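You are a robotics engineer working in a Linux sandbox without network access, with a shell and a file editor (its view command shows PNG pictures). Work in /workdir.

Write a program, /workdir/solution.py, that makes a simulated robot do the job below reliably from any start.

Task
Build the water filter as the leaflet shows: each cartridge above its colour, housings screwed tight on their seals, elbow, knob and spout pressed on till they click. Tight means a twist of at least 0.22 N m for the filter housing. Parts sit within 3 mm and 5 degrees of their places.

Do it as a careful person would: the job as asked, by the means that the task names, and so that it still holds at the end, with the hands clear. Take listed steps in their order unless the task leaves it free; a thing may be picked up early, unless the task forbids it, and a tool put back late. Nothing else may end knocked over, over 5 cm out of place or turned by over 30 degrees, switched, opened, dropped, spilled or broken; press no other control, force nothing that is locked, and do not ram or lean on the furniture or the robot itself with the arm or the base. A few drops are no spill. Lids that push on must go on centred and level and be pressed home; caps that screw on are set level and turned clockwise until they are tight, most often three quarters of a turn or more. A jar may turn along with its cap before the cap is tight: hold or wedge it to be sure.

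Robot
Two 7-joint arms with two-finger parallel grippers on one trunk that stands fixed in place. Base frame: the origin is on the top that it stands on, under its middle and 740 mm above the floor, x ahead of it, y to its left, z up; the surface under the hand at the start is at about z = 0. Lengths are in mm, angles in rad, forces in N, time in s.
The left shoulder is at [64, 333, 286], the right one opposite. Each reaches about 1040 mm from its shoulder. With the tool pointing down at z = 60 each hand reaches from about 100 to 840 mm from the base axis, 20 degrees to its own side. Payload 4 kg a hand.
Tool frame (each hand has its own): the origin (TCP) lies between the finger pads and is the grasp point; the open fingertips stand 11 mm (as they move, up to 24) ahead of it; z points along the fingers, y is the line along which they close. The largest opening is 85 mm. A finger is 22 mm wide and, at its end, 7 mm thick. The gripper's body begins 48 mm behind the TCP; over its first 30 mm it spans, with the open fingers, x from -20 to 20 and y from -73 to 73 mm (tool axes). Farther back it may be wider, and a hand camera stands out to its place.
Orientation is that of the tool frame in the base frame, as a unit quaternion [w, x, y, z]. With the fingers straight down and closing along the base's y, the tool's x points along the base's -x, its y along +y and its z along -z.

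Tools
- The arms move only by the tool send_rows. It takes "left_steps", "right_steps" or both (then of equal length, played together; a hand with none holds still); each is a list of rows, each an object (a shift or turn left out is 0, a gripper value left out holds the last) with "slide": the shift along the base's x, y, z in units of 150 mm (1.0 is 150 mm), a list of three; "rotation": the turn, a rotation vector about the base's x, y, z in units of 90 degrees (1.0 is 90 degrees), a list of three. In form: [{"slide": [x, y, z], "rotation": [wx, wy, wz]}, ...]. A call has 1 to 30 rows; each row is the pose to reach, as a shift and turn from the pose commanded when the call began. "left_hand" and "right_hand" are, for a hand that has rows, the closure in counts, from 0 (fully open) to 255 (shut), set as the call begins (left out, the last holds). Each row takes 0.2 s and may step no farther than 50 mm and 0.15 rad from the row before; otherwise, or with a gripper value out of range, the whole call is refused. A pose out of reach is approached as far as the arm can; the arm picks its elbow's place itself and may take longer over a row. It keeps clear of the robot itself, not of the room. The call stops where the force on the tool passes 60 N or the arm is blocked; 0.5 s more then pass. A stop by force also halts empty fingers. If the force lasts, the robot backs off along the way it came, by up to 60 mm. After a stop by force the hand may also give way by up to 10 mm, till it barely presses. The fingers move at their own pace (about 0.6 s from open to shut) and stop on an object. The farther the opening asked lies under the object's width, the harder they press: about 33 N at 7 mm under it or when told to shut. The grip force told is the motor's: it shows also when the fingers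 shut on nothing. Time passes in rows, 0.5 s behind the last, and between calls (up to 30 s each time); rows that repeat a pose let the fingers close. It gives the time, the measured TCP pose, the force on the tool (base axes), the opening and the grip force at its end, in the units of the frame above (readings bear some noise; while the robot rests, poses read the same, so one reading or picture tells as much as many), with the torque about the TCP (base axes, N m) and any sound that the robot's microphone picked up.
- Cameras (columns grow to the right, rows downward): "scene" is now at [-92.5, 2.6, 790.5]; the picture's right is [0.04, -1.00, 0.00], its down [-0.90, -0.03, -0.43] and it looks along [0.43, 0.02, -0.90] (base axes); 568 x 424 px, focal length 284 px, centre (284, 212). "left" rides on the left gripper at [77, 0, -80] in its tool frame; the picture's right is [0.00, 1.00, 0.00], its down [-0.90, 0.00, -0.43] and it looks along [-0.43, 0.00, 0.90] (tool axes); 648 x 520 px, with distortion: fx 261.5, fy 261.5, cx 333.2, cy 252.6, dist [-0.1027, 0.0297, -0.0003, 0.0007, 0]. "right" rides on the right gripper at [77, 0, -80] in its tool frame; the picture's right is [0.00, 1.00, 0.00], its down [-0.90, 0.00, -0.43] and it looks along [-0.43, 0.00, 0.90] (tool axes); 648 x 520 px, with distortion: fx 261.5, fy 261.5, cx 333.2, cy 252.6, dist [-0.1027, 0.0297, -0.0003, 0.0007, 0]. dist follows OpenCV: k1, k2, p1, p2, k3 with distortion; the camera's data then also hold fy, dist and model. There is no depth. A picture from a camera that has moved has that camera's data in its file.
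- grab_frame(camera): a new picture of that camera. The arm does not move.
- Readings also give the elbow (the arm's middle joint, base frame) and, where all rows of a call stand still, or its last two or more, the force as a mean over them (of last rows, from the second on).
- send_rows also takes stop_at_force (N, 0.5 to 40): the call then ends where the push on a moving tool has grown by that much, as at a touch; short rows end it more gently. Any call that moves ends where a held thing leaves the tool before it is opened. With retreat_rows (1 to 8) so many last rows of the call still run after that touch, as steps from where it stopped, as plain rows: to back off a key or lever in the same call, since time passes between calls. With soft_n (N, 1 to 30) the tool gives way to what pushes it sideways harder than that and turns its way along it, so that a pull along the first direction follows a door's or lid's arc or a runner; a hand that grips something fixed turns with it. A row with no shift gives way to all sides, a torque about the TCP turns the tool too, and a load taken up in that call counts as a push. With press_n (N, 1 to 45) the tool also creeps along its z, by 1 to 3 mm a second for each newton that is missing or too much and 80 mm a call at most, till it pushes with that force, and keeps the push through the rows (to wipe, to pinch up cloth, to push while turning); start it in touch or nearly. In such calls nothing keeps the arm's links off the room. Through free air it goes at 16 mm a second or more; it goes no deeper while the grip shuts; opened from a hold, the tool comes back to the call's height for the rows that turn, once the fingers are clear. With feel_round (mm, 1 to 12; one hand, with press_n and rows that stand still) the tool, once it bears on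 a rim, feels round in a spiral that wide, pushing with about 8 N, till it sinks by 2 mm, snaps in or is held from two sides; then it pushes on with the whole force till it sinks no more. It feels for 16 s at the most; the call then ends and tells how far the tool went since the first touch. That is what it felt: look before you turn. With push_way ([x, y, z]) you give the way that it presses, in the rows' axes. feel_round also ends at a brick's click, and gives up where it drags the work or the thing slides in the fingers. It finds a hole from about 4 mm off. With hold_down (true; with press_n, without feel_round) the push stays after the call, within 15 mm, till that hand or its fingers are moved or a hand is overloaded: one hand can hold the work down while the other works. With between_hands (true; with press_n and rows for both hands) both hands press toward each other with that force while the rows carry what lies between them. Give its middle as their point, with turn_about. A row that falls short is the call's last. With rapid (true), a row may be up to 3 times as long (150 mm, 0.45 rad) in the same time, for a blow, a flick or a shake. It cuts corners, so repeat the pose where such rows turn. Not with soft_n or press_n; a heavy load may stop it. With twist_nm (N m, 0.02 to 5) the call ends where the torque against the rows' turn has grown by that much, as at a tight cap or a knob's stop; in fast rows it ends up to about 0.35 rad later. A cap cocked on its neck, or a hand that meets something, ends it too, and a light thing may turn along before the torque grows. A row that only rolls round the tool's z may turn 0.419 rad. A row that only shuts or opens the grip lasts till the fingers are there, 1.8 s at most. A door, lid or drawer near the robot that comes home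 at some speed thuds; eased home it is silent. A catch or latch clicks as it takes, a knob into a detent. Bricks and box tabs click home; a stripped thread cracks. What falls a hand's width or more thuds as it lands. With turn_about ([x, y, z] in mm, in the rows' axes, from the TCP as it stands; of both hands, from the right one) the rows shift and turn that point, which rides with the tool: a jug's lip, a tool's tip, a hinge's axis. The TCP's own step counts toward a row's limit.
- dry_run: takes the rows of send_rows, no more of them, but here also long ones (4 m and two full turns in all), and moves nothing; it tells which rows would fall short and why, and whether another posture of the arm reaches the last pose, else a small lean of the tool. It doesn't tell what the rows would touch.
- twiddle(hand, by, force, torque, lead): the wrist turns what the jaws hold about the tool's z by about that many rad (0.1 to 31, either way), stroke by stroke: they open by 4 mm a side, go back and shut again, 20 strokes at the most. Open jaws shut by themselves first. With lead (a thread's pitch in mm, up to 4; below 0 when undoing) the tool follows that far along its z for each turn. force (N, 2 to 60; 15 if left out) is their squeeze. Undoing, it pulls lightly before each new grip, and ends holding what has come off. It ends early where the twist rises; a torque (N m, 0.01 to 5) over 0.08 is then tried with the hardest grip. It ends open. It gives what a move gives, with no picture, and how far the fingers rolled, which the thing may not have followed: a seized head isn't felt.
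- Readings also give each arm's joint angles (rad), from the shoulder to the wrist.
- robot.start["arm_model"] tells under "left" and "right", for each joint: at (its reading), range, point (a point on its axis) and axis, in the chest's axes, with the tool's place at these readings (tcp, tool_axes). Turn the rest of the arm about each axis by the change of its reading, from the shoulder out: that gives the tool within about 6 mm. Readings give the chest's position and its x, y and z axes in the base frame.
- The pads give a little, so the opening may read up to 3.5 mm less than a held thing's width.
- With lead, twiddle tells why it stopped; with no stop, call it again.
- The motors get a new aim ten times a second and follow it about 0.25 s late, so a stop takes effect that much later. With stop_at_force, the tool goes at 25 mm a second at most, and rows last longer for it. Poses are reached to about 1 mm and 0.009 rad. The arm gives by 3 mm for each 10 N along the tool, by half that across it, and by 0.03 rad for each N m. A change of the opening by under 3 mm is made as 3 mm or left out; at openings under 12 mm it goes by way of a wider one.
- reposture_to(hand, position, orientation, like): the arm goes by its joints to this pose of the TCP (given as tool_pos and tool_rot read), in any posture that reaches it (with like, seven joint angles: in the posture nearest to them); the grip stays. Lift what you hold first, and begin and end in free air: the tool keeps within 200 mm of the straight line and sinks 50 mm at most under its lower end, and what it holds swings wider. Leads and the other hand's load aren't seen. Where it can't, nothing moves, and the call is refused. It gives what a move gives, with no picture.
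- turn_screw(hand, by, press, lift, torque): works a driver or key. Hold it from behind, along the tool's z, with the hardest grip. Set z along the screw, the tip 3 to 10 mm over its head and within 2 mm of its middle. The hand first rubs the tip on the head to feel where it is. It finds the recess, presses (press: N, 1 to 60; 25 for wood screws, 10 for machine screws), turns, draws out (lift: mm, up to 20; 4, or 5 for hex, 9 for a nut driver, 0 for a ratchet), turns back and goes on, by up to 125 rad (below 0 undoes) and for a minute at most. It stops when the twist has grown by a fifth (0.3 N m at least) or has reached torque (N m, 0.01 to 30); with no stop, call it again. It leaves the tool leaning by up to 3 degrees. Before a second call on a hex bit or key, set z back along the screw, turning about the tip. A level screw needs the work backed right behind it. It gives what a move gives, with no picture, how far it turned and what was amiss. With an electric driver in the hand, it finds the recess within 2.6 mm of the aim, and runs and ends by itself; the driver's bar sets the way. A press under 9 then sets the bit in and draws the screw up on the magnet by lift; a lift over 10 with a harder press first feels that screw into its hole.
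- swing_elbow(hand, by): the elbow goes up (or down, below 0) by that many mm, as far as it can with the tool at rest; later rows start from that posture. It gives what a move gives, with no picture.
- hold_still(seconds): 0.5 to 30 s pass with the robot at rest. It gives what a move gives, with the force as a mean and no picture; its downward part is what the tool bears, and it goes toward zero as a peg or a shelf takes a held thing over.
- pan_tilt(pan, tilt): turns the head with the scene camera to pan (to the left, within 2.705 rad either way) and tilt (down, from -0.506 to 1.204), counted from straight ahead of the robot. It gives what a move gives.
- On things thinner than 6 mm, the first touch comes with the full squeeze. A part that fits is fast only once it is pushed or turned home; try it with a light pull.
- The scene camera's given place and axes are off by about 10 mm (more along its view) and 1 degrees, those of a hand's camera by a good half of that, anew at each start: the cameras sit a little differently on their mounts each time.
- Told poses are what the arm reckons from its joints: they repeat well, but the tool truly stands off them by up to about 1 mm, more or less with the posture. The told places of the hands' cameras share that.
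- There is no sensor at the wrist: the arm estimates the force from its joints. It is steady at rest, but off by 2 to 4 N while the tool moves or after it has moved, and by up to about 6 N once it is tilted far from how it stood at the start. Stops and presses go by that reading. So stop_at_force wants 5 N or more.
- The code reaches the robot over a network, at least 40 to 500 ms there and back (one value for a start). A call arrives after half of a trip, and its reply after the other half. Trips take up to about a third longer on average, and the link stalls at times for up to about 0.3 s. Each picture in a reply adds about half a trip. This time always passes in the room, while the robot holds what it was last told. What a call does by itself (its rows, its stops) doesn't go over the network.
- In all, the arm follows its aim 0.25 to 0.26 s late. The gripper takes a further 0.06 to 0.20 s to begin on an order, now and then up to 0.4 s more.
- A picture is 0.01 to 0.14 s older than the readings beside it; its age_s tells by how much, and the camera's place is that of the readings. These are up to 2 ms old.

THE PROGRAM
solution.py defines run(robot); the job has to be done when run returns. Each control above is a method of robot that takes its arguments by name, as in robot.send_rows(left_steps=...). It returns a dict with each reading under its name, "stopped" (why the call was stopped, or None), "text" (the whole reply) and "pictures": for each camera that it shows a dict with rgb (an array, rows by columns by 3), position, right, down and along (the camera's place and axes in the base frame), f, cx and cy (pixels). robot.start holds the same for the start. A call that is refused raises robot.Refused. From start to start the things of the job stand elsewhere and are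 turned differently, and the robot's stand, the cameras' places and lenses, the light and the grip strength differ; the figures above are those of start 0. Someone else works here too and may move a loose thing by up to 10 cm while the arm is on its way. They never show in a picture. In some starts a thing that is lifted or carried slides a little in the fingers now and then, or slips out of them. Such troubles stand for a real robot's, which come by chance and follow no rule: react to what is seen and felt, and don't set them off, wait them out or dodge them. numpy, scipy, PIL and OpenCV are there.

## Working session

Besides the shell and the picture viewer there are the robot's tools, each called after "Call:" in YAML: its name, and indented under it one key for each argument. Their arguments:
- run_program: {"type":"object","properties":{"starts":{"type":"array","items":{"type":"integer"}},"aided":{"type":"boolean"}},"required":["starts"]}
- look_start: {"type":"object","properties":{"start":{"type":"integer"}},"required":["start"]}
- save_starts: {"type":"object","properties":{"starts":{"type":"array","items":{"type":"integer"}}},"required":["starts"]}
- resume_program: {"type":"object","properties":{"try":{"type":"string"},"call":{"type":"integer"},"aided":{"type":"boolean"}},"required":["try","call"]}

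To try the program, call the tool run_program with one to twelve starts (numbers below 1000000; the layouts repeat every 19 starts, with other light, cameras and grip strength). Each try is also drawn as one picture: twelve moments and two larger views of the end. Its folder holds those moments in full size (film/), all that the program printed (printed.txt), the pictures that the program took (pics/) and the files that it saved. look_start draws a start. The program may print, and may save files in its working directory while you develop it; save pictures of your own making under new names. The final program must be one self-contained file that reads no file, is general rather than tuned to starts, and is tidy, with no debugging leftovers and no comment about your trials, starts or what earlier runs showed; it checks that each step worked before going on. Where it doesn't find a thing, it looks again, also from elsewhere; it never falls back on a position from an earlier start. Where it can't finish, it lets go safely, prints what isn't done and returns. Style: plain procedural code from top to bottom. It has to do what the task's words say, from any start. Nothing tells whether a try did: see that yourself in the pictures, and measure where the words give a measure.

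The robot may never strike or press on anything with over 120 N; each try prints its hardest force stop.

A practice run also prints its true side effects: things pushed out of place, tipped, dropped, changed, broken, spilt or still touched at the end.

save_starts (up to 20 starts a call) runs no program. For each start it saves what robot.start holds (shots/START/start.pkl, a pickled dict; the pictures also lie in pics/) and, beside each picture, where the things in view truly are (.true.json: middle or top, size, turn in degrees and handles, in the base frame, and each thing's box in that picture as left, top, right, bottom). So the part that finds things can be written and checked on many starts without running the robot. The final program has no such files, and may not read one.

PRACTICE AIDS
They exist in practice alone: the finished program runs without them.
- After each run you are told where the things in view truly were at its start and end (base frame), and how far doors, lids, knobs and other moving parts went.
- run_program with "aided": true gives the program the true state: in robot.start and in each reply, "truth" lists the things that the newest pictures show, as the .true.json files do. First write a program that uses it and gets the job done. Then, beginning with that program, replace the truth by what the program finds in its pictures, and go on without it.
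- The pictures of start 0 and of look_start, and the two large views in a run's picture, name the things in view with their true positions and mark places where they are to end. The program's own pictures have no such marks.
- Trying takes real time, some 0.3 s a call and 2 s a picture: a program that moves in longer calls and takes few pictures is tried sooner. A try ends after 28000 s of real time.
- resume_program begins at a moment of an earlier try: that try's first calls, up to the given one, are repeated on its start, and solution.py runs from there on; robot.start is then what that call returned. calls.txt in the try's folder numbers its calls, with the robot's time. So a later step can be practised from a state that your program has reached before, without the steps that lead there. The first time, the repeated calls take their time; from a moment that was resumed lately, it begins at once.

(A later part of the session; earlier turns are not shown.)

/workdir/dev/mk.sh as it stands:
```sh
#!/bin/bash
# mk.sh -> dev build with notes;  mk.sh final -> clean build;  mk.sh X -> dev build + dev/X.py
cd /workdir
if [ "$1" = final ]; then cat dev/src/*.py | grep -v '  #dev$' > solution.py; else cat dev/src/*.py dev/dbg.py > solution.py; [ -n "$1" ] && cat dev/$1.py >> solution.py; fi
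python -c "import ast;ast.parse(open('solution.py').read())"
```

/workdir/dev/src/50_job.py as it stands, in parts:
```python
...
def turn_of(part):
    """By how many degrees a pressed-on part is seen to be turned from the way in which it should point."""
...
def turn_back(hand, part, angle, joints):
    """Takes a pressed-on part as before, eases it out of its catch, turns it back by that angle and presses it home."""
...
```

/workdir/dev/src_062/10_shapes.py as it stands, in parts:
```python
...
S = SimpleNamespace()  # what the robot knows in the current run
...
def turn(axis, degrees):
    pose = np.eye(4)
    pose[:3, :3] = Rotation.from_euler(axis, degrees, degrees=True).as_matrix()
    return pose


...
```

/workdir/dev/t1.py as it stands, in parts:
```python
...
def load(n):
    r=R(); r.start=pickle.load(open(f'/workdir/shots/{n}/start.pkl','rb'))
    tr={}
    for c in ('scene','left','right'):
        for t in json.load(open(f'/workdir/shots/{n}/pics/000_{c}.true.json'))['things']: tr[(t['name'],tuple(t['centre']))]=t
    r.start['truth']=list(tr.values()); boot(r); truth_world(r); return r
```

View /tmp/a.png

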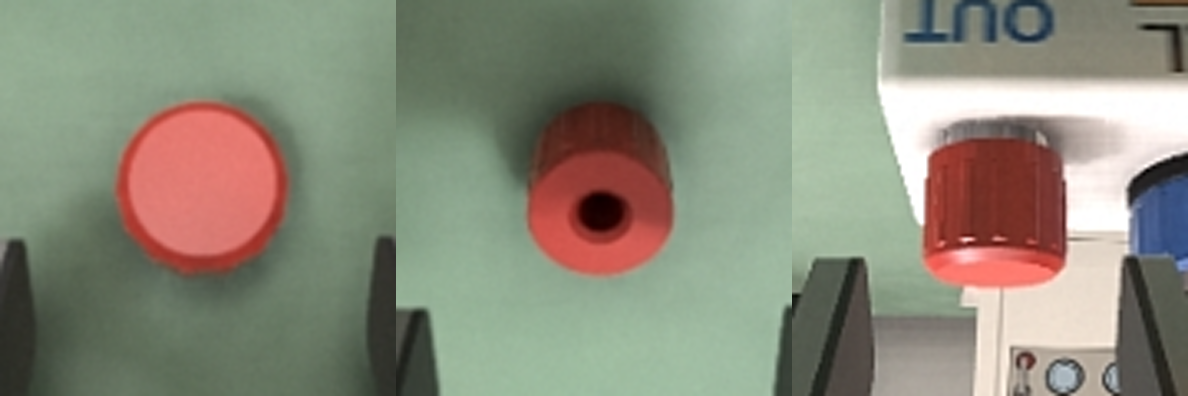

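```bash
cd /workdir/dev; cat > x8.py <<'E'
exec(open('/workdir/dev/resume.py').read())
FROM=('052_start10',989)
def body():
    h='left'; S.clicked=True; S.hand=h; part=S.things[-1]
    N=pickle.load(open('/workdir/runs/052_start10/notes.pkl','rb'))['notes']; L=pickle.load(open('/workdir/runs/052_start10/log.pkl','rb'))
    _,_,part.in_hand,part.width=[t for t in N if t['n']==938][-1]['held'][h]; part.looks=part.in_hand
    joints=np.array(L[943]['out']['left_joint angles'])
    turn_back(h,part,6.1,joints); a=turn_of(part); print(a)
    good=part.pose; part.pose=good@turn('z',-7); turn_back(h,part,a+7,joints); part.pose=good; a=turn_of(part); print(a)
    turn_back(h,part,a,joints); a=turn_of(part); print(a)
E
./mk.sh x8
```

```text
(no output)
```

Call:
resume_program:
  try: "052_start10"
  call: 989
  aided: true

```text
start 10: the program ran to its end; ended at 2639 s after 203 calls; force stops 0; side effects: none; picture: runs/064_start10/film.png
truly, at the start (base frame, mm): housing seal middle [195.0, 295.0, 19.0], turned -90.0 degrees; sediment cartridge middle [113.0, -3.0, 40.0], turned -119.0 degrees; housing seal middle [195.0, 210.0, 19.0], turned -90.0 degrees; carbon cartridge middle [72.0, -132.0, 40.0], turned -10.0 degrees; housing seal middle [195.0, 125.0, 19.0], turned -90.0 degrees; mineral cartridge middle [252.0, 11.0, 40.0], turned -89.0 degrees; filter housing middle [262.0, 431.0, 26.0], turned -93.0 degrees; filter housing middle [405.0, 548.0, 26.0], turned -110.0 degrees; filter housing middle [119.0, 465.0, 26.0], turned 51.0 degrees; inlet elbow middle [217.0, 592.0, 8.0], turned 94.0 degrees; valve knob middle [75.0, 198.0, 12.0], turned -154.0 degrees; swivel spout middle [306.0, -25.0, 9.0], turned -142.0 degrees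; filter leaflet middle [496.0, 166.0, 133.0], turned -91.0 degrees; tap cover middle [350.0, -185.0, 19.0], turned -90.0 degrees; filter base middle [315.0, 210.0, 25.0], turned -90.0 degrees; knurled clamp ring middle [270.0, -190.0, 12.0], turned -90.0 degrees
truly, at the end (base frame, mm): housing seal middle [310.0, 212.0, 36.0], turned -127.0 degrees; sediment cartridge middle [309.0, 298.0, 74.0], turned -67.0 degrees; housing seal middle [309.0, 297.0, 36.0], turned -90.0 degrees; carbon cartridge middle [310.0, 213.0, 74.0], turned 60.0 degrees; housing seal middle [311.0, 128.0, 36.0], turned -39.0 degrees; mineral cartridge middle [311.0, 128.0, 74.0], turned -71.0 degrees; filter housing middle [311.0, 128.0, 85.0], turned 104.0 degrees; filter housing middle [308.0, 298.0, 85.0], turned -126.0 degrees; filter housing middle [309.0, 213.0, 85.0], turned -19.0 degrees; inlet elbow middle [299.0, 355.0, 57.0], turned -88.0 degrees; valve knob middle [287.0, 69.0, 50.0], turned 118.0 degrees; swivel spout middle [313.0, 68.0, 101.0], turned -89.0 degrees; filter leaflet middle [496.0, 166.0, 133.0], turned -91.0 degrees; filter base middle [309.0, 213.0, 25.0], turned -89.0 degrees; seal board middle [198.0, 208.0, 12.0], turned -91.0 degrees; tap cover middle [350.0, -185.0, 19.0], turned -90.0 degrees
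0.1144748433669631
-6.626473196553492
0.157669744518272
```

```bash
cd /workdir; cut -c1-170 runs/064_start10/dbg.txt
```

```text
  12 p000 2301.9   send_rows left {'left_hand': 255} p [340.5, 49.4, 76.3] F [2.3, -0.9, -1.4] w 22.8   
  15 p000 2305.6   send_rows left {} p [339.0, 49.3, 81.3] F [0.7, -0.5, -1.5] w 22.8 pop  
  17 p000 2309.5   send_rows left {'press_n': 16} p [337.4, 49.0, 76.3] F [-1.9, 0.2, 16.0] w 22.8 snap  
  65 p065 2392.8 confirm filter base 0.87 at 309.6,213.0,25.1 tilt 0.0 yaw 1.2 | err -0.4,0.0,0.1 true tilt 0 yaw -89.0
  65 p065 2392.8 turn spout 0.86 at 314.2,68.1,100.8 tilt 0.0 yaw -178.7 | err -0.8,0.1,-0.2 true tilt 0 yaw -89.0
  77 p065 2418.0   send_rows left {'left_hand': 255} p [337.5, 49.3, 75.9] F [2.5, -0.9, -1.7] w 22.8   
  80 p065 2421.0   send_rows left {} p [336.6, 49.1, 80.7] F [0.8, 0.3, -3.2] w 22.8 pop  
  82 p065 2424.8   send_rows left {'press_n': 16} p [334.5, 49.3, 75.3] F [0.5, 0.4, 16.6] w 22.8 snap  
 131 p131 2511.8 confirm filter base 0.86 at 309.4,212.9,25.1 tilt 0.0 yaw 1.0 | err -0.6,-0.1,0.1 true tilt 0 yaw -89.0
 131 p131 2511.8 turn spout 0.87 at 313.9,70.7,101.1 tilt 0.1 yaw 174.4 | err -0.1,0.7,0.1 true tilt 0 yaw -96.0
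 143 p131 2536.2   send_rows left {'left_hand': 255} p [334.5, 49.3, 76.2] F [3.5, -3.0, -2.2] w 22.8   
 146 p131 2539.2   send_rows left {} p [333.1, 49.4, 81.8] F [1.4, -2.1, -4.1] w 22.8 pop  
 148 p131 2542.9   send_rows left {'press_n': 16} p [335.6, 48.6, 76.1] F [-0.7, -2.7, 14.1] w 22.8 snap  
 203 p203 2638.6 confirm filter base 0.86 at 308.6,213.0,25.1 tilt 0.0 yaw 0.9 | err -0.4,0.0,0.1 true tilt 0 yaw -89.0
 203 p203 2638.6 turn spout 0.86 at 312.3,68.0,100.9 tilt 0.1 yaw -179.0 | err -0.7,0.0,-0.1 true tilt 0 yaw -89.0
```

```bash
cd /workdir/dev; ./mk.sh; rm -rf ../runs/0[0-3]*_start*/pics ../runs/04*_start*/pics; du -sh ../runs
```

```text
11G	../runs
```

Call:
run_program:
  starts: [124,125,126,127,128,129,130,131,132,133,134,135]
  aided: true

```text
start 124: the program ran to its end; ended at 1860 s after 1064 calls; force stops 0; side effects: none; picture: runs/065_start124/film.png
truly, at the start (base frame, mm): housing seal middle [195.0, 295.0, 19.0], turned -90.0 degrees; sediment cartridge middle [113.0, -3.0, 40.0], turned -119.0 degrees; housing seal middle [195.0, 210.0, 19.0], turned -90.0 degrees; carbon cartridge middle [72.0, -132.0, 40.0], turned -10.0 degrees; housing seal middle [195.0, 125.0, 19.0], turned -90.0 degrees; mineral cartridge middle [252.0, 11.0, 40.0], turned -89.0 degrees; filter housing middle [262.0, 431.0, 26.0], turned -93.0 degrees; filter housing middle [405.0, 548.0, 26.0], turned -110.0 degrees; inlet elbow middle [217.0, 592.0, 8.0], turned 94.0 degrees; valve knob middle [75.0, 198.0, 12.0], turned -154.0 degrees; swivel spout middle [306.0, -25.0, 9.0], turned -142.0 degrees; filter leaflet middle [496.0, 166.0, 133.0], turned -91.0 degrees; tap cover middle [350.0, -185.0, 19.0], turned -90.0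 degrees; filter base middle [315.0, 210.0, 25.0], turned -90.0 degrees; knurled clamp ring middle [270.0, -190.0, 12.0], turned -90.0 degrees; new tap cartridge middle [193.0, -195.0, 37.0], turned -90.0 degrees
truly, at the end (base frame, mm): housing seal middle [315.0, 209.0, 36.0], turned -122.0 degrees; sediment cartridge middle [315.0, 295.0, 74.0], turned -170.0 degrees; housing seal middle [315.0, 295.0, 36.0], turned -58.0 degrees; carbon cartridge middle [315.0, 210.0, 74.0], turned 57.0 degrees; housing seal middle [315.0, 125.0, 36.0], turned -124.0 degrees; mineral cartridge middle [316.0, 126.0, 74.0], turned -54.0 degrees; filter housing middle [315.0, 125.0, 85.0], turned 155.0 degrees; filter housing middle [315.0, 295.0, 85.0], turned -164.0 degrees; filter housing middle [315.0, 210.0, 85.0], turned 108.0 degrees; inlet elbow middle [306.0, 353.0, 57.0], turned -90.0 degrees; valve knob middle [291.0, 67.0, 50.0], turned 174.0 degrees; swivel spout middle [317.0, 64.0, 101.0], turned -87.0 degrees
real 2170 cpu 312

start 125: the program ran to its end; ended at 1667 s after 934 calls; force stops 0; side effects: none; picture: runs/065_start125/film.png
truly, at the start (base frame, mm): housing seal middle [249.0, 166.0, 19.0], turned -93.0 degrees; sediment cartridge middle [447.0, -5.0, 40.0], turned -99.0 degrees; housing seal middle [245.0, 81.0, 19.0], turned -93.0 degrees; carbon cartridge middle [475.0, 163.0, 40.0], turned 100.0 degrees; housing seal middle [241.0, -4.0, 19.0], turned -93.0 degrees; mineral cartridge middle [332.0, -108.0, 40.0], turned 110.0 degrees; filter housing middle [238.0, 408.0, 26.0], turned 103.0 degrees; filter housing middle [444.0, 356.0, 26.0], turned -93.0 degrees; filter housing middle [413.0, 468.0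, 26.0], turned -15.0 degrees; inlet elbow middle [144.0, 17.0, 8.0], turned 135.0 degrees; valve knob middle [194.0, -148.0, 12.0], turned -132.0 degrees; swivel spout middle [299.0, -188.0, 9.0], turned 98.0 degrees; filter base middle [365.0, 110.0, 25.0], turned -90.0 degrees; filter leaflet middle [621.0, 121.0, 133.0], turned -90.0 degrees; seal board middle [245.0, 81.0, 12.0], turned -93.0 degrees
truly, at the end (base frame, mm): housing seal middle [365.0, 111.0, 36.0], turned -63.0 degrees; sediment cartridge middle [365.0, 195.0, 74.0], turned -71.0 degrees; housing seal middle [364.0, 195.0, 36.0], turned -36.0 degrees; carbon cartridge middle [365.0, 110.0, 74.0], turned 85.0 degrees; housing seal middle [364.0, 25.0, 36.0], turned -68.0 degrees; mineral cartridge middle [364.0, 25.0, 74.0], turned 129.0 degrees; filter housing middle [364.0, 25.0, 85.0], turned -35.0 degrees; filter housing middle [365.0, 195.0, 85.0], turned 83.0 degrees; filter housing middle [364.0, 110.0, 85.0], turned -103.0 degrees; inlet elbow middle [356.0, 253.0, 57.0], turned -90.0 degrees; valve knob middle [340.0, -33.0, 50.0], turned 131.0 degrees; swivel spout middle [366.0, -34.0, 101.0], turned -92.0 degrees
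real 2092 cpu 275

start 126: the program ran to its end; ended at 2622 s after 1212 calls; force stops 0; side effects: none; picture: runs/065_start126/film.png
truly, at the start (base frame, mm): housing seal middle [259.0, 341.0, 19.0], turned -97.0 degrees; sediment cartridge middle [231.0, -17.0, 40.0], turned -178.0 degrees; housing seal middle [249.0, 257.0, 19.0], turned -97.0 degrees; carbon cartridge middle [58.0, 140.0, 40.0], turned 47.0 degrees; housing seal middle [238.0, 172.0, 19.0], turned -97.0 degrees; mineral cartridge middle [468.0, 354.0, 40.0], turned -8.0 degrees; filter housing middle [337.0, 494.0, 26.0], turned 5.0 degrees; filter housing middle [459.0, 435.0, 26.0], turned -23.0 degrees; inlet elbow middle [473.0, 514.0, 8.0], turned 41.0 degrees; valve knob middle [146.0, 278.0, 12.0], turned -61.0 degrees; swivel spout middle [448.0, 43.0, 9.0], turned 21.0 degrees; tap cover middle [400.0, -135.0, 19.0], turned -90.0 degrees; knurled clamp ring middle [320.0, -140.0, 12.0], turned -90.0 degrees; new tap cartridge middle [243.0, -145.0, 37.0], turned -90.0 degrees; tap handle middle [450.0, -245.0, 13.0], turned -90.0 degrees; filter base middle [365.0, 260.0, 25.0], turned -90.0 degrees
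truly, at the end (base frame, mm): sediment cartridge middle [365.0, 346.0, 74.0], turned -119.0 degrees; carbon cartridge middle [364.0, 261.0, 74.0], turned 4.0 degrees; mineral cartridge middle [365.0, 176.0, 74.0], turned -50.0 degrees; filter housing middle [364.0, 261.0, 85.0], turned 78.0 degrees; filter housing middle [364.0, 346.0, 85.0], turned 137.0 degrees; filter housing middle [364.0, 176.0, 85.0], turned -161.0 degrees; inlet elbow middle [356.0, 404.0, 57.0], turned -89.0 degrees; valve knob middle [340.0, 118.0, 50.0], turned -98.0 degrees; swivel spout middle [367.0, 155.0, 97.0], turned -98.0 degrees
seal: the seal slipped out of the fingers
seal: the seal does not lie flat round its neck
seal: the seal slipped out of the fingers
spout: the spout does not go down into its place
spout: the spout cannot be put down as it is held
spout: the spout cannot be put down as it is held
spout: the spout cannot be put down as it is held
spout: the spout cannot be put down as it is held
spout: the spout cannot be put down as it is held
spout: the spout cannot be put down as it is held
spout: the spout cannot be put down as it is held
spout: the spout cannot be put down as it is held
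Not done: spout
real 2934 cpu 522

start 127: the program ran to its end; ended at 1894 s after 984 calls; force stops 0; side effects: none; picture: runs/065_start127/film.png
truly, at the start (base frame, mm): housing seal middle [206.0, 182.0, 19.0], turned -89.0 degrees; sediment cartridge middle [273.0, -163.0, 40.0], turned 15.0 degrees; housing seal middle [208.0, 97.0, 19.0], turned -89.0 degrees; carbon cartridge middle [36.0, -102.0, 40.0], turned 139.0 degrees; housing seal middle [209.0, 12.0, 19.0], turned -89.0 degrees; mineral cartridge middle [98.0, -10.0, 40.0], turned -78.0 degrees; filter housing middle [274.0, 348.0, 26.0], turned -154.0 degrees; filter housing middle [232.0, 451.0, 26.0], turned -19.0 degrees; filter housing middle [512.0, 392.0, 26.0], turned 164.0 degrees; inlet elbow middle [334.0, 494.0, 8.0], turned 110.0 degrees; valve knob middle [132.0, -144.0, 12.0], turned 168.0 degrees; swivel spout middle [383.0, 29.0, 9.0], turned 77.0 degrees; filter leaflet middle [567.0, 96.0, 133.0], turned -87.0 degrees; filter base middle [315.0, 110.0, 25.0], turned -90.0 degrees; seal board middle [208.0, 97.0, 12.0], turned -89.0 degrees
truly, at the end (base frame, mm): housing seal middle [317.0, 112.0, 36.0], turned -59.0 degrees; sediment cartridge middle [317.0, 196.0, 74.0], turned 60.0 degrees; housing seal middle [317.0, 197.0, 36.0], turned 25.0 degrees; carbon cartridge middle [317.0, 112.0, 74.0], turned -157.0 degrees; housing seal middle [317.0, 27.0, 36.0], turned -93.0 degrees; mineral cartridge middle [316.0, 27.0, 74.0], turned -27.0 degrees; filter housing middle [316.0, 26.0, 85.0], turned 169.0 degrees; filter housing middle [317.0, 196.0, 85.0], turned 75.0 degrees; filter housing middle [316.0, 111.0, 85.0], turned 130.0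 degrees; inlet elbow middle [308.0, 254.0, 57.0], turned -89.0 degrees; valve knob middle [292.0, -31.0, 50.0], turned -168.0 degrees; swivel spout middle [317.0, -33.0, 101.0], turned -90.0 degrees
real 2234 cpu 310

start 128: the program ran to its end; ended at 1717 s after 945 calls; force stops 0; side effects: none; picture: runs/065_start128/film.png
truly, at the start (base frame, mm): housing seal middle [247.0, 341.0, 19.0], turned -89.0 degrees; sediment cartridge middle [442.0, 113.0, 40.0], turned 0.0 degrees; housing seal middle [248.0, 256.0, 19.0], turned -89.0 degrees; carbon cartridge middle [341.0, -9.0, 40.0], turned 151.0 degrees; housing seal middle [249.0, 171.0, 19.0], turned -89.0 degrees; mineral cartridge middle [456.0, 42.0, 40.0], turned 47.0 degrees; filter housing middle [324.0, 599.0, 26.0], turned -70.0 degrees; filter housing middle [265.0, 490.0, 26.0], turned 171.0 degrees; inlet elbow middle [161.0, 253.0, 8.0], turned 153.0 degrees; valve knob middle [332.0, -82.0, 12.0], turned -156.0 degrees; swivel spout middle [140.0, 98.0, 9.0], turned 75.0 degrees; tap cover middle [400.0, -135.0, 19.0], turned -90.0 degrees; filter leaflet middle [583.0, 327.0, 133.0], turned -88.0 degrees; knurled clamp ring middle [320.0, -140.0, 12.0], turned -90.0 degrees; filter base middle [365.0, 260.0, 25.0], turned -90.0 degrees; new tap cartridge middle [243.0, -145.0, 37.0], turned -90.0 degrees
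truly, at the end (base frame, mm): housing seal middle [365.0, 260.0, 36.0], turned -59.0 degrees; sediment cartridge middle [365.0, 345.0, 74.0], turned 60.0 degrees; housing seal middle [365.0, 346.0, 36.0], turned -58.0 degrees; carbon cartridge middle [366.0, 260.0, 74.0], turned -160.0 degrees; housing seal middle [366.0, 175.0, 36.0], turned -59.0 degrees; mineral cartridge middle [365.0, 175.0, 74.0], turned 43.0 degrees; filter housing middle [365.0, 345.0, 85.0], turned 150.0 degrees; filter housing middle [365.0, 175.0, 85.0], turned 175.0 degrees; filter housing middle [365.0, 260.0, 85.0], turned 178.0 degrees; inlet elbow middle [357.0, 403.0, 57.0], turned -91.0 degrees; valve knob middle [341.0, 117.0, 50.0], turned -32.0 degrees; swivel spout middle [367.0, 115.0, 101.0], turned -90.0 degrees
housing: the housing is not where it was
real 2151 cpu 304

start 129: the program ran to its end; ended at 1703 s after 992 calls; force stops 0; side effects: none; picture: runs/065_start129/film.png
truly, at the start (base frame, mm): housing seal middle [250.0, 130.0, 19.0], turned -92.0 degrees; sediment cartridge middle [451.0, -48.0, 40.0], turned 28.0 degrees; housing seal middle [247.0, 45.0, 19.0], turned -92.0 degrees; carbon cartridge middle [134.0, 93.0, 40.0], turned -75.0 degrees; housing seal middle [243.0, -40.0, 19.0], turned -92.0 degrees; mineral cartridge middle [134.0, -197.0, 40.0], turned 151.0 degrees; filter housing middle [402.0, 305.0, 26.0], turned -33.0 degrees; filter housing middle [363.0, 454.0, 26.0], turned -29.0 degrees; filter housing middle [313.0, 328.0, 26.0], turned -155.0 degrees; inlet elbow middle [208.0, 370.0, 8.0], turned 78.0 degrees; valve knob middle [401.0, -226.0, 12.0], turned 145.0 degrees; swivel spout middle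 [173.0, -18.0, 9.0], turned -135.0 degrees; filter base middle [365.0, 60.0, 25.0], turned -90.0 degrees; filter leaflet middle [595.0, 68.0, 133.0], turned -91.0 degrees; seal board middle [247.0, 45.0, 12.0], turned -92.0 degrees
truly, at the end (base frame, mm): housing seal middle [365.0, 61.0, 36.0], turned -93.0 degrees; sediment cartridge middle [365.0, 145.0, 74.0], turned 45.0 degrees; housing seal middle [366.0, 145.0, 36.0], turned -39.0 degrees; carbon cartridge middle [365.0, 61.0, 74.0], turned -118.0 degrees; housing seal middle [363.0, -25.0, 36.0], turned -67.0 degrees; mineral cartridge middle [363.0, -24.0, 74.0], turned -171.0 degrees; filter housing middle [364.0, -24.0, 85.0], turned 138.0 degrees; filter housing middle [366.0, 146.0, 85.0], turned 139.0 degrees; filter housing middle [365.0, 61.0, 85.0], turned -76.0 degrees; inlet elbow middle [358.0, 204.0, 57.0], turned -91.0 degrees; valve knob middle [339.0, -82.0, 50.0], turned -163.0 degrees; swivel spout middle [365.0, -85.0, 101.0], turned -88.0 degrees
housing: the housing is not where it was
real 2094 cpu 271

start 130: the program ran to its end; ended at 2399 s after 1241 calls; force stops 0; side effects: none; picture: runs/065_start130/film.png
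truly, at the start (base frame, mm): housing seal middle [251.0, 425.0, 19.0], turned -86.0 degrees; sediment cartridge middle [162.0, 334.0, 40.0], turned -50.0 degrees; housing seal middle [258.0, 340.0, 19.0], turned -86.0 degrees; carbon cartridge middle [301.0, 129.0, 40.0], turned 108.0 degrees; housing seal middle [264.0, 255.0, 19.0], turned -86.0 degrees; mineral cartridge middle [132.0, -38.0, 40.0], turned -131.0 degrees; filter housing middle [305.0, 665.0, 26.0], turned 106.0 degrees; filter housing middle [187.0, 701.0, 26.0], turned 85.0 degrees; inlet elbow middle [461.0, 424.0, 8.0], turned 178.0 degrees; valve knob middle [442.0, 62.0, 12.0], turned -48.0 degrees; swivel spout middle [367.0, 28.0, 9.0], turned -35.0 degrees; filter base middle [365.0, 360.0, 25.0], turned -90.0 degrees; filter leaflet middle [617.0, 333.0, 133.0], turned -91.0 degrees; tap cover middle [428.0, -46.0, 19.0], turned -89.0 degrees; knurled clamp ring middle [348.0, -53.0, 12.0], turned -89.0 degrees; seal board middle [258.0, 340.0, 12.0], turned -86.0 degrees
truly, at the end (base frame, mm): housing seal middle [364.0, 359.0, 36.0], turned -90.0 degrees; sediment cartridge middle [364.0, 445.0, 74.0], turned 43.0 degrees; carbon cartridge middle [363.0, 361.0, 74.0], turned 157.0 degrees; housing seal middle [363.0, 276.0, 36.0], turned -25.0 degrees; mineral cartridge middle [363.0, 275.0, 74.0], turned -58.0 degrees; filter housing middle [363.0, 275.0, 85.0], turned 83.0 degrees; filter housing middle [364.0, 360.0, 85.0], turned -139.0 degrees; filter housing middle [364.0, 445.0, 85.0], turned 99.0 degrees; inlet elbow middle [356.0, 503.0, 57.0], turned -87.0 degrees; valve knob middle [339.0, 217.0, 50.0], turned 81.0 degrees; swivel spout middle [365.0, 215.0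, 101.0], turned -90.0 degrees
seal: the seal does not lie flat round its neck
seal: the seal slipped out of the fingers
spout: the spout is not where it was
real 2504 cpu 373

start 131: the program ran to its end; ended at 1464 s after 873 calls; force stops 0; side effects: none; picture: runs/065_start131/film.png
truly, at the start (base frame, mm): housing seal middle [255.0, 376.0, 19.0], turned -96.0 degrees; sediment cartridge middle [458.0, 156.0, 40.0], turned -88.0 degrees; housing seal middle [245.0, 291.0, 19.0], turned -96.0 degrees; carbon cartridge middle [465.0, 93.0, 40.0], turned -129.0 degrees; housing seal middle [236.0, 207.0, 19.0], turned -96.0 degrees; mineral cartridge middle [432.0, 26.0, 40.0], turned 34.0 degrees; filter housing middle [413.0, 601.0, 26.0], turned 47.0 degrees; filter housing middle [433.0, 474.0, 26.0], turned -60.0 degrees; inlet elbow middle [476.0, 275.0, 8.0], turned 86.0 degrees; valve knob middle [390.0, -45.0, 12.0], turned 7.0 degrees; swivel spout middle [230.0, 119.0, 12.0], turned -48.0 degrees; tap cover middle [400.0, -135.0, 19.0], turned -90.0 degrees; knurled clamp ring middle [320.0, -140.0, 12.0], turned -90.0 degrees; filter base middle [365.0, 260.0, 25.0], turned -90.0 degrees; new tap cartridge middle [243.0, -145.0, 37.0], turned -90.0 degrees; filter leaflet middle [611.0, 259.0, 133.0], turned -90.0 degrees
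truly, at the end (base frame, mm): housing seal middle [366.0, 175.0, 36.0], turned -75.0 degrees; sediment cartridge middle [364.0, 344.0, 74.0], turned -75.0 degrees; housing seal middle [364.0, 346.0, 36.0], turned -70.0 degrees; carbon cartridge middle [365.0, 260.0, 74.0], turned -123.0 degrees; housing seal middle [365.0, 260.0, 36.0], turned -64.0 degrees; mineral cartridge middle [365.0, 175.0, 74.0], turned 38.0 degrees; filter housing middle [365.0, 175.0, 85.0], turned 80.0 degrees; filter housing middle [364.0, 260.0, 85.0], turned 43.0 degrees; filter housing middle [364.0, 345.0, 85.0], turned 116.0 degrees; inlet elbow middle [355.0, 403.0, 57.0], turned -91.0 degrees; valve knob middle [341.0, 117.0, 50.0], turned -27.0 degrees; swivel spout middle [367.0, 114.0, 101.0], turned -88.0 degrees
real 1853 cpu 238

start 132: the program ran to its end; ended at 2385 s after 1401 calls; force stops 0; side effects: none; picture: runs/065_start132/film.png
truly, at the start (base frame, mm): housing seal middle [202.0, 162.0, 19.0], turned -90.0 degrees; sediment cartridge middle [99.0, -147.0, 40.0], turned 115.0 degrees; housing seal middle [201.0, 77.0, 19.0], turned -90.0 degrees; carbon cartridge middle [200.0, -160.0, 40.0], turned 154.0 degrees; housing seal middle [201.0, -8.0, 19.0], turned -90.0 degrees; mineral cartridge middle [406.0, -166.0, 40.0], turned -88.0 degrees; filter housing middle [415.0, -31.0, 26.0], turned 5.0 degrees; filter housing middle [321.0, 355.0, 26.0], turned 92.0 degrees; filter housing middle [412.0, 126.0, 26.0], turned -161.0 degrees; inlet elbow middle [110.0, 165.0, 8.0], turned -88.0 degrees; valve knob middle [395.0, -281.0, 12.0], turned -112.0 degrees; swivel spout middle [16.0, -134.0, 9.0], turned -28.0 degrees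; filter leaflet middle [559.0, 10.0, 133.0], turned -90.0 degrees; filter base middle [315.0, 10.0, 25.0], turned -90.0 degrees; seal board middle [201.0, 77.0, 12.0], turned -90.0 degrees; tap cover middle [350.0, -385.0, 19.0], turned -90.0 degrees
truly, at the end (base frame, mm): housing seal middle [315.0, -75.0, 36.0], turned -90.0 degrees; sediment cartridge middle [314.0, 96.0, 74.0], turned 153.0 degrees; housing seal middle [316.0, 10.0, 36.0], turned -97.0 degrees; carbon cartridge middle [315.0, 10.0, 74.0], turned -173.0 degrees; mineral cartridge middle [316.0, -75.0, 74.0], turned -89.0 degrees; filter housing middle [315.0, 10.0, 85.0], turned 125.0 degrees; filter housing middle [316.0, -75.0, 85.0], turned 136.0 degrees; filter housing middle [315.0, 95.0, 85.0], turned 126.0 degrees; inlet elbow middle [306.0, 153.0, 57.0], turned -89.0 degrees; valve knob middle [292.0, -133.0, 50.0], turned -139.0 degrees; swivel spout middle [318.0, -135.0, 101.0], turned -89.0 degrees
seal: the seal does not lie flat round its neck
spout: the spout slipped out of the fingers
real 2717 cpu 460

start 133: the program ran to its end; ended at 2348 s after 1056 calls; force stops 0; side effects: none; picture: runs/065_start133/film.png
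truly, at the start (base frame, mm): housing seal middle [253.0, 79.0, 19.0], turned -89.0 degrees; sediment cartridge middle [411.0, -310.0, 40.0], turned 155.0 degrees; housing seal middle [254.0, -6.0, 19.0], turned -89.0 degrees; carbon cartridge middle [97.0, 16.0, 40.0], turned 74.0 degrees; housing seal middle [255.0, -91.0, 19.0], turned -89.0 degrees; mineral cartridge middle [263.0, -244.0, 40.0], turned -15.0 degrees; filter housing middle [437.0, 371.0, 26.0], turned -2.0 degrees; filter housing middle [345.0, 261.0, 26.0], turned 100.0 degrees; filter housing middle [239.0, 303.0, 26.0], turned 94.0 degrees; inlet elbow middle [169.0, -48.0, 8.0], turned 158.0 degrees; valve knob middle [473.0, -188.0, 12.0], turned 31.0 degrees; swivel spout middle [452.0, -253.0, 9.0], turned -77.0 degrees; filter base middle [365.0, 10.0, 25.0], turned -90.0 degrees; seal board middle [254.0, -6.0, 12.0], turned -89.0 degrees; filter leaflet middle [610.0, 123.0, 133.0], turned -87.0 degrees
truly, at the end (base frame, mm): housing seal middle [364.0, 10.0, 36.0], turned -66.0 degrees; sediment cartridge middle [365.0, 95.0, 74.0], turned -141.0 degrees; housing seal middle [364.0, 95.0, 36.0], turned -66.0 degrees; carbon cartridge middle [366.0, 10.0, 74.0], turned 132.0 degrees; housing seal middle [364.0, -75.0, 36.0], turned -66.0 degrees; mineral cartridge middle [365.0, -76.0, 74.0], turned 0.0 degrees; filter housing middle [365.0, -75.0, 85.0], turned 168.0 degrees; filter housing middle [365.0, 95.0, 85.0], turned 105.0 degrees; filter housing middle [365.0, 10.0, 85.0], turned 146.0 degrees; inlet elbow middle [357.0, 153.0, 57.0], turned -90.0 degrees; valve knob middle [341.0, -133.0, 50.0], turned 44.0 degrees; swivel spout middle [367.0, -134.0, 101.0],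 turned -92.0 degrees
spout: the spout slipped out of the fingers
real 2383 cpu 323

start 134: the program ran to its end; ended at 2293 s after 1203 calls; force stops 0; side effects: none; picture: runs/065_start134/film.png
truly, at the start (base frame, mm): housing seal middle [163.0, 5.0, 19.0], turned -94.0 degrees; sediment cartridge middle [-17.0, -194.0, 40.0], turned -36.0 degrees; housing seal middle [158.0, -80.0, 19.0], turned -94.0 degrees; carbon cartridge middle [337.0, -266.0, 40.0], turned -51.0 degrees; housing seal middle [152.0, -165.0, 19.0], turned -94.0 degrees; mineral cartridge middle [353.0, -57.0, 40.0], turned -163.0 degrees; filter housing middle [306.0, 250.0, 26.0], turned -47.0 degrees; filter housing middle [292.0, 362.0, 26.0], turned -154.0 degrees; filter housing middle [76.0, 223.0, 26.0], turned -172.0 degrees; inlet elbow middle [214.0, 365.0, 8.0], turned 141.0 degrees; valve knob middle [51.0, -238.0, 12.0], turned -154.0 degrees; swivel spout middle [353.0, 50.0, 9.0], turned -89.0 degrees; filter leaflet middle [511.0, 29.0, 133.0], turned -90.0 degrees; filter base middle [265.0, 10.0, 25.0], turned -90.0 degrees; seal board middle [158.0, -80.0, 12.0], turned -94.0 degrees
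truly, at the end (base frame, mm): housing seal middle [249.0, 159.0, 36.0], turned -51.0 degrees; sediment cartridge middle [250.0, 159.0, 74.0], turned 46.0 degrees; housing seal middle [271.0, 77.0, 36.0], turned -53.0 degrees; carbon cartridge middle [272.0, 77.0, 74.0], turned -1.0 degrees; housing seal middle [293.0, -5.0, 36.0], turned -53.0 degrees; mineral cartridge middle [293.0, -5.0, 74.0], turned -136.0 degrees; filter housing middle [250.0, 159.0, 85.0], turned 162.0 degrees; filter housing middle [272.0, 77.0, 85.0], turned 129.0 degrees; filter housing middle [293.0, -5.0, 85.0], turned 118.0 degrees; inlet elbow middle [227.0, 213.0, 57.0], turned -76.0 degrees; valve knob middle [285.0, -67.0, 50.0], turned 15.0 degrees; swivel spout middle [143.0, -257.0, 74.0], turned -7.0 degrees
housing: the housing is not where it was
spout: the spout slipped out of the fingers
spout: the spout is not where it was
spout: the spout is not where it was
spout: no grip found for the spout
spout: no grip found for the spout
spout: no grip found for the spout
spout: no grip found for the spout
spout: no grip found for the spout
spout: no grip found for the spout
Not done: spout
real 3902 cpu 1747

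start 135: the program ran to its end; ended at 2393 s after 1302 calls; force stops 0; side effects: none; picture: runs/065_start135/film.png
truly, at the start (base frame, mm): housing seal middle [243.0, 120.0, 19.0], turned -95.0 degrees; sediment cartridge middle [182.0, -260.0, 40.0], turned 120.0 degrees; housing seal middle [236.0, 36.0, 19.0], turned -95.0 degrees; carbon cartridge middle [411.0, -179.0, 40.0], turned -152.0 degrees; housing seal middle [228.0, -49.0, 19.0], turned -95.0 degrees; mineral cartridge middle [144.0, -105.0, 40.0], turned 95.0 degrees; filter housing middle [449.0, 365.0, 26.0], turned -116.0 degrees; filter housing middle [165.0, 424.0, 26.0], turned 143.0 degrees; filter housing middle [351.0, 315.0, 26.0], turned 87.0 degrees; inlet elbow middle [136.0, 153.0, 8.0], turned 165.0 degrees; valve knob middle [150.0, -191.0, 12.0], turned 132.0 degrees; swivel spout middle [138.0, -25.0, 9.0], turned 48.0 degrees; filter leaflet middle [564.0, 55.0, 133.0], turned -92.0 degrees; filter base middle [365.0, 60.0, 25.0], turned -90.0 degrees; seal board middle [236.0, 36.0, 12.0], turned -95.0 degrees
truly, at the end (base frame, mm): housing seal middle [366.0, 60.0, 36.0], turned -99.0 degrees; sediment cartridge middle [366.0, 145.0, 74.0], turned 150.0 degrees; housing seal middle [366.0, 146.0, 36.0], turned -36.0 degrees; carbon cartridge middle [366.0, 60.0, 74.0], turned -128.0 degrees; housing seal middle [364.0, -24.0, 36.0], turned -64.0 degrees; mineral cartridge middle [365.0, -24.0, 74.0], turned 135.0 degrees; filter housing middle [366.0, 145.0, 85.0], turned 138.0 degrees; filter housing middle [365.0, -25.0, 85.0], turned 139.0 degrees; filter housing middle [365.0, 60.0, 85.0], turned 110.0 degrees; inlet elbow middle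 [358.0, 203.0, 57.0], turned -89.0 degrees; valve knob middle [340.0, -82.0, 50.0], turned 85.0 degrees; swivel spout middle [366.0, -85.0, 101.0], turned -90.0 degrees
knob: the knob did not click
knob: the knob is not where it was
knob: the knob is not where it was
knob: the knob is not where it was
real 2575 cpu 392
```

```bash
cd /workdir; n=$(grep -n "move spout" runs/065_start126/dbg.txt | head -1 | cut -d: -f1); tail -n +$n runs/065_start126/dbg.txt | grep -v guess | cut -c1-175 | head -60
```

```text
1126 p1126 2387.9 move spout left (0, 90, 180, 270) open 47.0 last False cost 13.4
1133 p1133 2408.8 confirm spout 0.66 at 447.4,42.4,8.9 tilt 94.8 yaw 99.6 | err -0.6,-0.6,-0.1 true tilt 94 yaw 21.0
1135 p1135 2411.6 confirm spout 0.78 at 446.8,43.0,8.9 tilt 95.3 yaw 99.8 | err -1.2,-0.0,-0.1 true tilt 94 yaw 21.0
1137 p1135 2416.0   send_rows left {'left_hand': 255} p [416.5, 14.7, 28.1] F [-1.3, 0.5, 2.7] w 22.8   
1138 p1138 2416.0 confirm spout 0.77 at 447.6,42.8,9.3 tilt 96.0 yaw 99.4 | err -0.4,-0.2,0.3 true tilt 95 yaw 18.0
1138 p1138 2416.0 looks spout 0.00 at 447.5,42.8,9.3 tilt 96.0 yaw 99.4 | err -0.5,-0.2,0.3 true tilt 95 yaw 18.0
1140 p1140 2419.3 held 23 prior spout 0.53 at 447.7,43.0,59.3 tilt 96.0 yaw 99.4 | err -0.3,-0.0,0.3 true tilt 95 yaw 18.0
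1140 p1140 2419.3 SLID spout 0.62 at 448.2,43.7,58.9 tilt 96.6 yaw 99.7 | err 0.2,0.7,-0.1 true tilt 95 yaw 18.0
1144 p1144 2428.3 held 23 prior spout 0.42 at 357.7,30.2,44.1 tilt 94.2 yaw 135.0 | err -0.3,0.2,-0.9 true tilt 92 yaw 110.0
1144 p1144 2428.3 SLID spout 0.54 at 357.3,30.5,43.8 tilt 94.5 yaw 135.1 | err -0.7,0.5,-1.2 true tilt 92 yaw 110.0
1147 p1147 2435.5 held 23 prior spout 0.52 at 357.3,30.6,16.3 tilt 93.9 yaw 135.4 | err -0.7,0.6,-0.7 true tilt 92 yaw 115.0
1147 p1147 2435.5 SLID spout 0.71 at 357.0,30.3,15.8 tilt 94.0 yaw 135.5 | err -1.0,0.3,-1.2 true tilt 92 yaw 115.0
1153 p1153 2446.5 confirm spout 0.67 at 357.5,29.3,8.2 tilt 94.6 yaw 135.5 | err -1.5,-0.7,-0.8 true tilt 95 yaw 57.0
1153 p1153 2446.5 move spout left (0, 45, 180, 270) open 47.0 last True cost 4.5
1161 p1161 2460.2 confirm spout 0.81 at 358.5,29.6,8.9 tilt 94.4 yaw 135.0 | err -0.5,-0.4,-0.1 true tilt 95 yaw 57.0
1163 p1163 2463.2 confirm spout 0.74 at 357.8,29.2,8.7 tilt 95.1 yaw 135.9 | err -1.2,-0.8,-0.3 true tilt 95 yaw 57.0
1165 p1163 2467.3   send_rows left {'left_hand': 255} p [356.1, -5.1, 26.8] F [-0.9, 2.1, -0.4] w 22.8   
1166 p1166 2467.3 confirm spout 0.90 at 359.1,29.6,9.1 tilt 94.0 yaw 135.3 | err 0.1,-0.4,0.1 true tilt 94 yaw 58.0
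1166 p1166 2467.3 looks spout 0.00 at 359.1,29.6,9.2 tilt 94.0 yaw 135.3 | err 0.1,-0.4,0.2 true tilt 94 yaw 58.0
1168 p1168 2470.9 held 105 prior spout 0.26 at 359.1,30.0,59.5 tilt 94.0 yaw 135.3 | err 0.1,0.0,2.5 true tilt 95 yaw 88.0
1168 p1168 2470.9 SLID spout 0.36 at 368.6,39.3,71.0 tilt 93.9 yaw 135.1 | err 9.6,9.3,14.0 true tilt 95 yaw 88.0
1180 p1180 2503.0 held 105 prior spout 0.22 at 365.5,115.7,137.1 tilt 0.1 yaw 179.8 | err 1.5,-15.3,12.1 true tilt 2 yaw -95.0
1180 p1180 2503.0 SLID spout 0.41 at 364.8,107.1,153.5 tilt 0.4 yaw 179.8 | err 0.8,-23.9,28.5 true tilt 2 yaw -95.0
1180 p1180 2503.0 confirm filter base 0.71 at 365.8,259.5,25.0 tilt 0.0 yaw -0.2 | err 1.8,-1.5,0.0 true tilt 0 yaw -90.0
1183 p1183 2522.1 held 105 prior spout 0.45 at 367.0,114.3,129.0 tilt 0.1 yaw 179.9 | err -0.0,-25.7,29.0 true tilt 3 yaw -95.0
1183 p1183 2522.1 confirm filter base 0.72 at 364.7,259.6,25.0 tilt 0.0 yaw -0.1 | err 0.7,-1.4,0.0 true tilt 0 yaw -90.0
1186 p1183 2543.4   send_rows left {'stop_at_force': 8} p [389.0, 121.5, 69.8] F [-0.2, 0.7, 2.5] w 22.8  stopped in row 4 (left hand): the force on the tool changed by as muc
1187 p1183 2545.9   send_rows left {'press_n': 6} p [389.1, 121.5, 69.8] F [-0.9, 2.7, 6.2] w 22.8   
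1188 p1183 2553.8   send_rows left {'press_n': 10, 'feel_round': 5} p [390.3, 127.5, 69.6] F [-1.4, 0.4, 0.8] w 22.8  stopped in row 8 (left hand): it sank and bears again, or
1189 p1189 2553.8 held 23 prior spout 0.45 at 367.2,121.8,126.2 tilt 0.3 yaw 179.7 | err 0.2,-32.2,29.2 true tilt 12 yaw -98.0
1189 p1189 2553.8 SETBACK the spout does not go down into its place
1191 p1191 2559.5 held 23 prior spout 0.44 at 367.8,122.5,162.0 tilt 0.2 yaw 179.7 | err 0.8,-32.5,29.0 true tilt 12 yaw -98.0
1191 p1191 2559.5 SLID spout 0.60 at 367.8,122.1,161.7 tilt 0.4 yaw 179.7 | err 0.8,-32.9,28.7 true tilt 12 yaw -98.0
1191 p1191 2559.5 SETBACK the spout cannot be put down as it is held
1193 p1193 2565.2 held 23 prior spout 0.58 at 367.9,121.9,195.6 tilt 0.4 yaw 179.7 | err -0.1,-33.1,28.6 true tilt 12 yaw -98.0
1193 p1193 2565.2 SETBACK the spout cannot be put down as it is held
1195 p1195 2570.6 held 23 prior spout 0.55 at 367.9,121.5,230.6 tilt 0.4 yaw 179.7 | err 0.9,-32.5,27.6 true tilt 12 yaw -98.0
1195 p1195 2570.6 SETBACK the spout cannot be put down as it is held
1197 p1197 2575.6 held 23 prior spout 0.54 at 367.7,121.5,265.8 tilt 0.4 yaw 179.7 | err 0.7,-32.5,28.8 true tilt 12 yaw -98.0
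1197 p1197 2575.6 SETBACK the spout cannot be put down as it is held
1199 p1199 2580.2 held 23 prior spout 0.51 at 367.6,121.9,301.1 tilt 0.4 yaw 179.7 | err 0.6,-33.1,29.1 true tilt 12 yaw -99.0
1199 p1199 2580.2 SETBACK the spout cannot be put down as it is held
1201 p1201 2585.4 held 23 prior spout 0.55 at 367.3,122.2,336.7 tilt 0.4 yaw 179.7 | err 0.3,-32.8,28.7 true tilt 12 yaw -99.0
1201 p1201 2585.4 SETBACK the spout cannot be put down as it is held
1202 p1202 2585.4 held 23 prior spout 0.54 at 367.3,122.2,336.7 tilt 0.4 yaw 179.7 | err 0.3,-32.8,28.7 true tilt 12 yaw -99.0
1202 p1202 2585.4 SETBACK the spout cannot be put down as it is held
1203 p1203 2585.4 held 23 prior spout 0.55 at 367.3,122.2,336.7 tilt 0.4 yaw 179.7 | err 0.3,-32.8,28.7 true tilt 12 yaw -99.0
1203 p1203 2585.4 SETBACK the spout cannot be put down as it is held
1204 p1204 2585.4 held 23 prior spout 0.53 at 367.3,122.2,336.7 tilt 0.4 yaw 179.7 | err 0.3,-32.8,28.7 true tilt 12 yaw -99.0
1205 p1204 2609.5   send_rows left {'stop_at_force': 8} p [389.6, 128.2, 74.3] F [-2.2, -1.0, 1.3] w 22.8  stopped in row 23 (left hand): the force on the tool changed by as m
```

```bash
cd /workdir; n=$(grep -n "move spout" runs/065_start134/dbg.txt | head -1 | cut -d: -f1); tail -n +$n runs/065_start134/dbg.txt | grep -v guess | cut -c1-175 | head -70; grep "filter base" runs/065_start134/dbg.txt | awk '{print $1,$8,$12}' | awk 'NR%4==0' | tr '\n' ';'
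```

```text
 984 p984 1819.4 move spout left (19, np.int64(0)) open 23.8 last False cost 10.2
 992 p992 1845.5 confirm spout 0.59 at 356.0,50.8,8.8 tilt 91.8 yaw -5.6 | err 3.0,0.8,-0.2 true tilt 94 yaw -89.0
 994 p994 1848.0 confirm spout 0.58 at 355.9,51.1,8.9 tilt 91.5 yaw -5.4 | err 2.9,1.1,-0.1 true tilt 94 yaw -89.0
 996 p994 1851.4   send_rows left {'left_hand': 255} p [381.9, 19.6, 28.9] F [-4.2, 0.0, 0.3] w 8.4   
 997 p997 1851.4 confirm spout 0.31 at 355.2,50.5,9.5 tilt 92.1 yaw -4.9 | err 2.2,5.5,0.5 true tilt 93 yaw -31.0
 997 p997 1851.4 looks spout 0.00 at 355.2,50.5,9.1 tilt 91.5 yaw -5.3 | err 2.2,5.5,0.1 true tilt 93 yaw -31.0
 999 p999 1854.6 held 105 prior spout 0.25 at 355.5,50.8,59.4 tilt 91.4 yaw -5.5 | err 2.5,5.8,4.4 true tilt 92 yaw -125.0
 999 p999 1854.6 SLID spout 0.40 at 353.8,44.3,60.0 tilt 91.5 yaw -5.1 | err 0.8,-0.7,5.0 true tilt 92 yaw -125.0
1000 p999 1876.5   reposture_to left {} p [381.8, 19.1, 78.3] F [-3.0, -0.1, -0.8] w 0.0  stopped (left hand): the held thing left the tool; the commanded pose is now the meas
1000 p999 1876.5 SETBACK the spout slipped out of the fingers
1046 p1046 1944.5 confirm filter base 0.77 at 263.7,10.5,25.0 tilt 0.0 yaw 0.3 | err -0.3,0.5,0.0 true tilt 0 yaw -90.0
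1046 p1046 1944.5 confirm seal board 0.86 at 156.0,-79.3,12.0 tilt 0.0 yaw -3.4 | err -0.0,-0.3,-0.0 true tilt 0 yaw -93.0
1046 p1046 1944.5 taken 1.40 False spout 0.00 at 385.7,53.9,8.6 tilt 94.9 yaw -9.9 | err 0.7,0.9,-0.4 true tilt 95 yaw -89.0
1046 p1046 1944.5 refound spout 0.00 at 385.7,53.9,8.6 tilt 94.9 yaw -9.9 | err 0.7,0.9,-0.4 true tilt 95 yaw -89.0
1046 p1046 1944.5 move spout right (0, 60, 180, 270) open 47.0 last False cost 21.8
1066 p1066 2005.8 confirm spout 0.86 at 385.8,54.4,9.1 tilt 95.0 yaw -10.2 | err 0.8,1.4,0.1 true tilt 95 yaw -89.0
1068 p1068 2008.2 confirm spout 0.83 at 386.0,54.1,9.5 tilt 95.0 yaw -10.4 | err 1.0,1.1,0.5 true tilt 95 yaw -89.0
1070 p1068 2011.9   send_rows right {'right_hand': 255} p [369.3, 86.2, 28.5] F [0.9, -1.0, 1.7] w 22.9   
1071 p1071 2011.9 confirm spout 0.86 at 385.9,53.6,9.6 tilt 94.7 yaw -10.9 | err -0.1,0.6,0.6 true tilt 94 yaw -80.0
1071 p1071 2011.9 looks spout 0.00 at 385.9,53.6,9.7 tilt 94.7 yaw -10.9 | err -0.1,0.6,0.7 true tilt 94 yaw -80.0
1073 p1073 2014.9 held 1 prior spout 0.63 at 385.2,53.5,59.4 tilt 94.7 yaw -10.9 | err 0.2,0.5,0.4 true tilt 94 yaw -80.0
1073 p1073 2014.9 SLID spout 0.83 at 385.1,53.6,59.5 tilt 94.3 yaw -10.9 | err 0.1,0.6,0.5 true tilt 94 yaw -80.0
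1097 p1097 2064.7 held 23 prior spout 0.45 at 146.2,-251.4,110.4 tilt 0.2 yaw -93.5 | err 1.2,-0.4,-0.6 true tilt 0 yaw -5.0
1097 p1097 2064.7 SLID spout 0.80 at 145.4,-251.7,110.3 tilt 0.7 yaw -93.9 | err 0.4,-0.7,-0.7 true tilt 0 yaw -5.0
1097 p1097 2064.7 confirm seal board 0.67 at 156.8,-80.0,12.0 tilt 0.0 yaw -3.2 | err 0.8,-1.0,-0.0 true tilt 0 yaw -93.0
1100 p1100 2071.4 held 23 prior spout 0.77 at 146.7,-252.7,97.3 tilt 0.3 yaw -93.2 | err 0.7,-0.7,-0.7 true tilt 0 yaw -4.0
1100 p1100 2071.4 confirm seal board 0.74 at 156.4,-80.0,12.0 tilt 0.0 yaw -3.2 | err 0.4,-1.0,-0.0 true tilt 0 yaw -93.0
1106 p1106 2084.5 confirm spout 0.39 at 146.1,-253.3,76.0 tilt 0.0 yaw -98.4 | err 3.1,3.7,2.0 true tilt 5 yaw -7.0
1106 p1106 2084.5 SETBACK the spout is not where it was
1160 p1160 2170.7 confirm seal board 0.85 at 155.9,-79.8,12.0 tilt 0.0 yaw -3.4 | err -0.1,-0.8,-0.0 true tilt 0 yaw -93.0
1160 p1160 2170.7 taken 1.27 True spout 0.00 at 372.2,-461.1,73.0 tilt 61.4 yaw -128.2 | err 229.2,-204.1,-1.0 true tilt 5 yaw -7.0
1160 p1160 2170.7 refound spout 1.00 at 372.2,-461.1,73.0 tilt 61.4 yaw -128.2 | err 229.2,-204.1,-1.0 true tilt 5 yaw -7.0
1160 p1160 2170.7 move spout right (15, np.int64(0)) open 23.8 last False cost 14.3
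1165 p1165 2205.6 confirm spout 0.10 at 371.0,-462.8,73.2 tilt 62.4 yaw -123.0 | err 228.0,-205.8,-0.8 true tilt 5 yaw -7.0
1165 p1165 2205.6 SETBACK the spout is not where it was
1198 p1198 2255.1 taken 1.10 True spout 0.00 at 220.2,-629.0,51.2 tilt 62.2 yaw -60.3 | err 77.2,-372.0,-22.8 true tilt 5 yaw -7.0
1198 p1198 2255.1 refound spout 1.00 at 220.2,-629.0,51.2 tilt 62.2 yaw -60.3 | err 77.2,-372.0,-22.8 true tilt 5 yaw -7.0
1198 p1198 2255.1 SETBACK no grip found for the spout
1198 p1198 2255.1 SETBACK no grip found for the spout
1198 p1198 2255.1 SETBACK no grip found for the spout
1198 p1198 2255.1 SETBACK no grip found for the spout
1198 p1198 2255.1 SETBACK no grip found for the spout
1198 p1198 2255.1 SETBACK no grip found for the spout
177 at yaw;207 at yaw;237 at yaw;269 at yaw;314 at yaw;404 at yaw;579 at yaw;706 at yaw;780 at yaw;984 at yaw;
```

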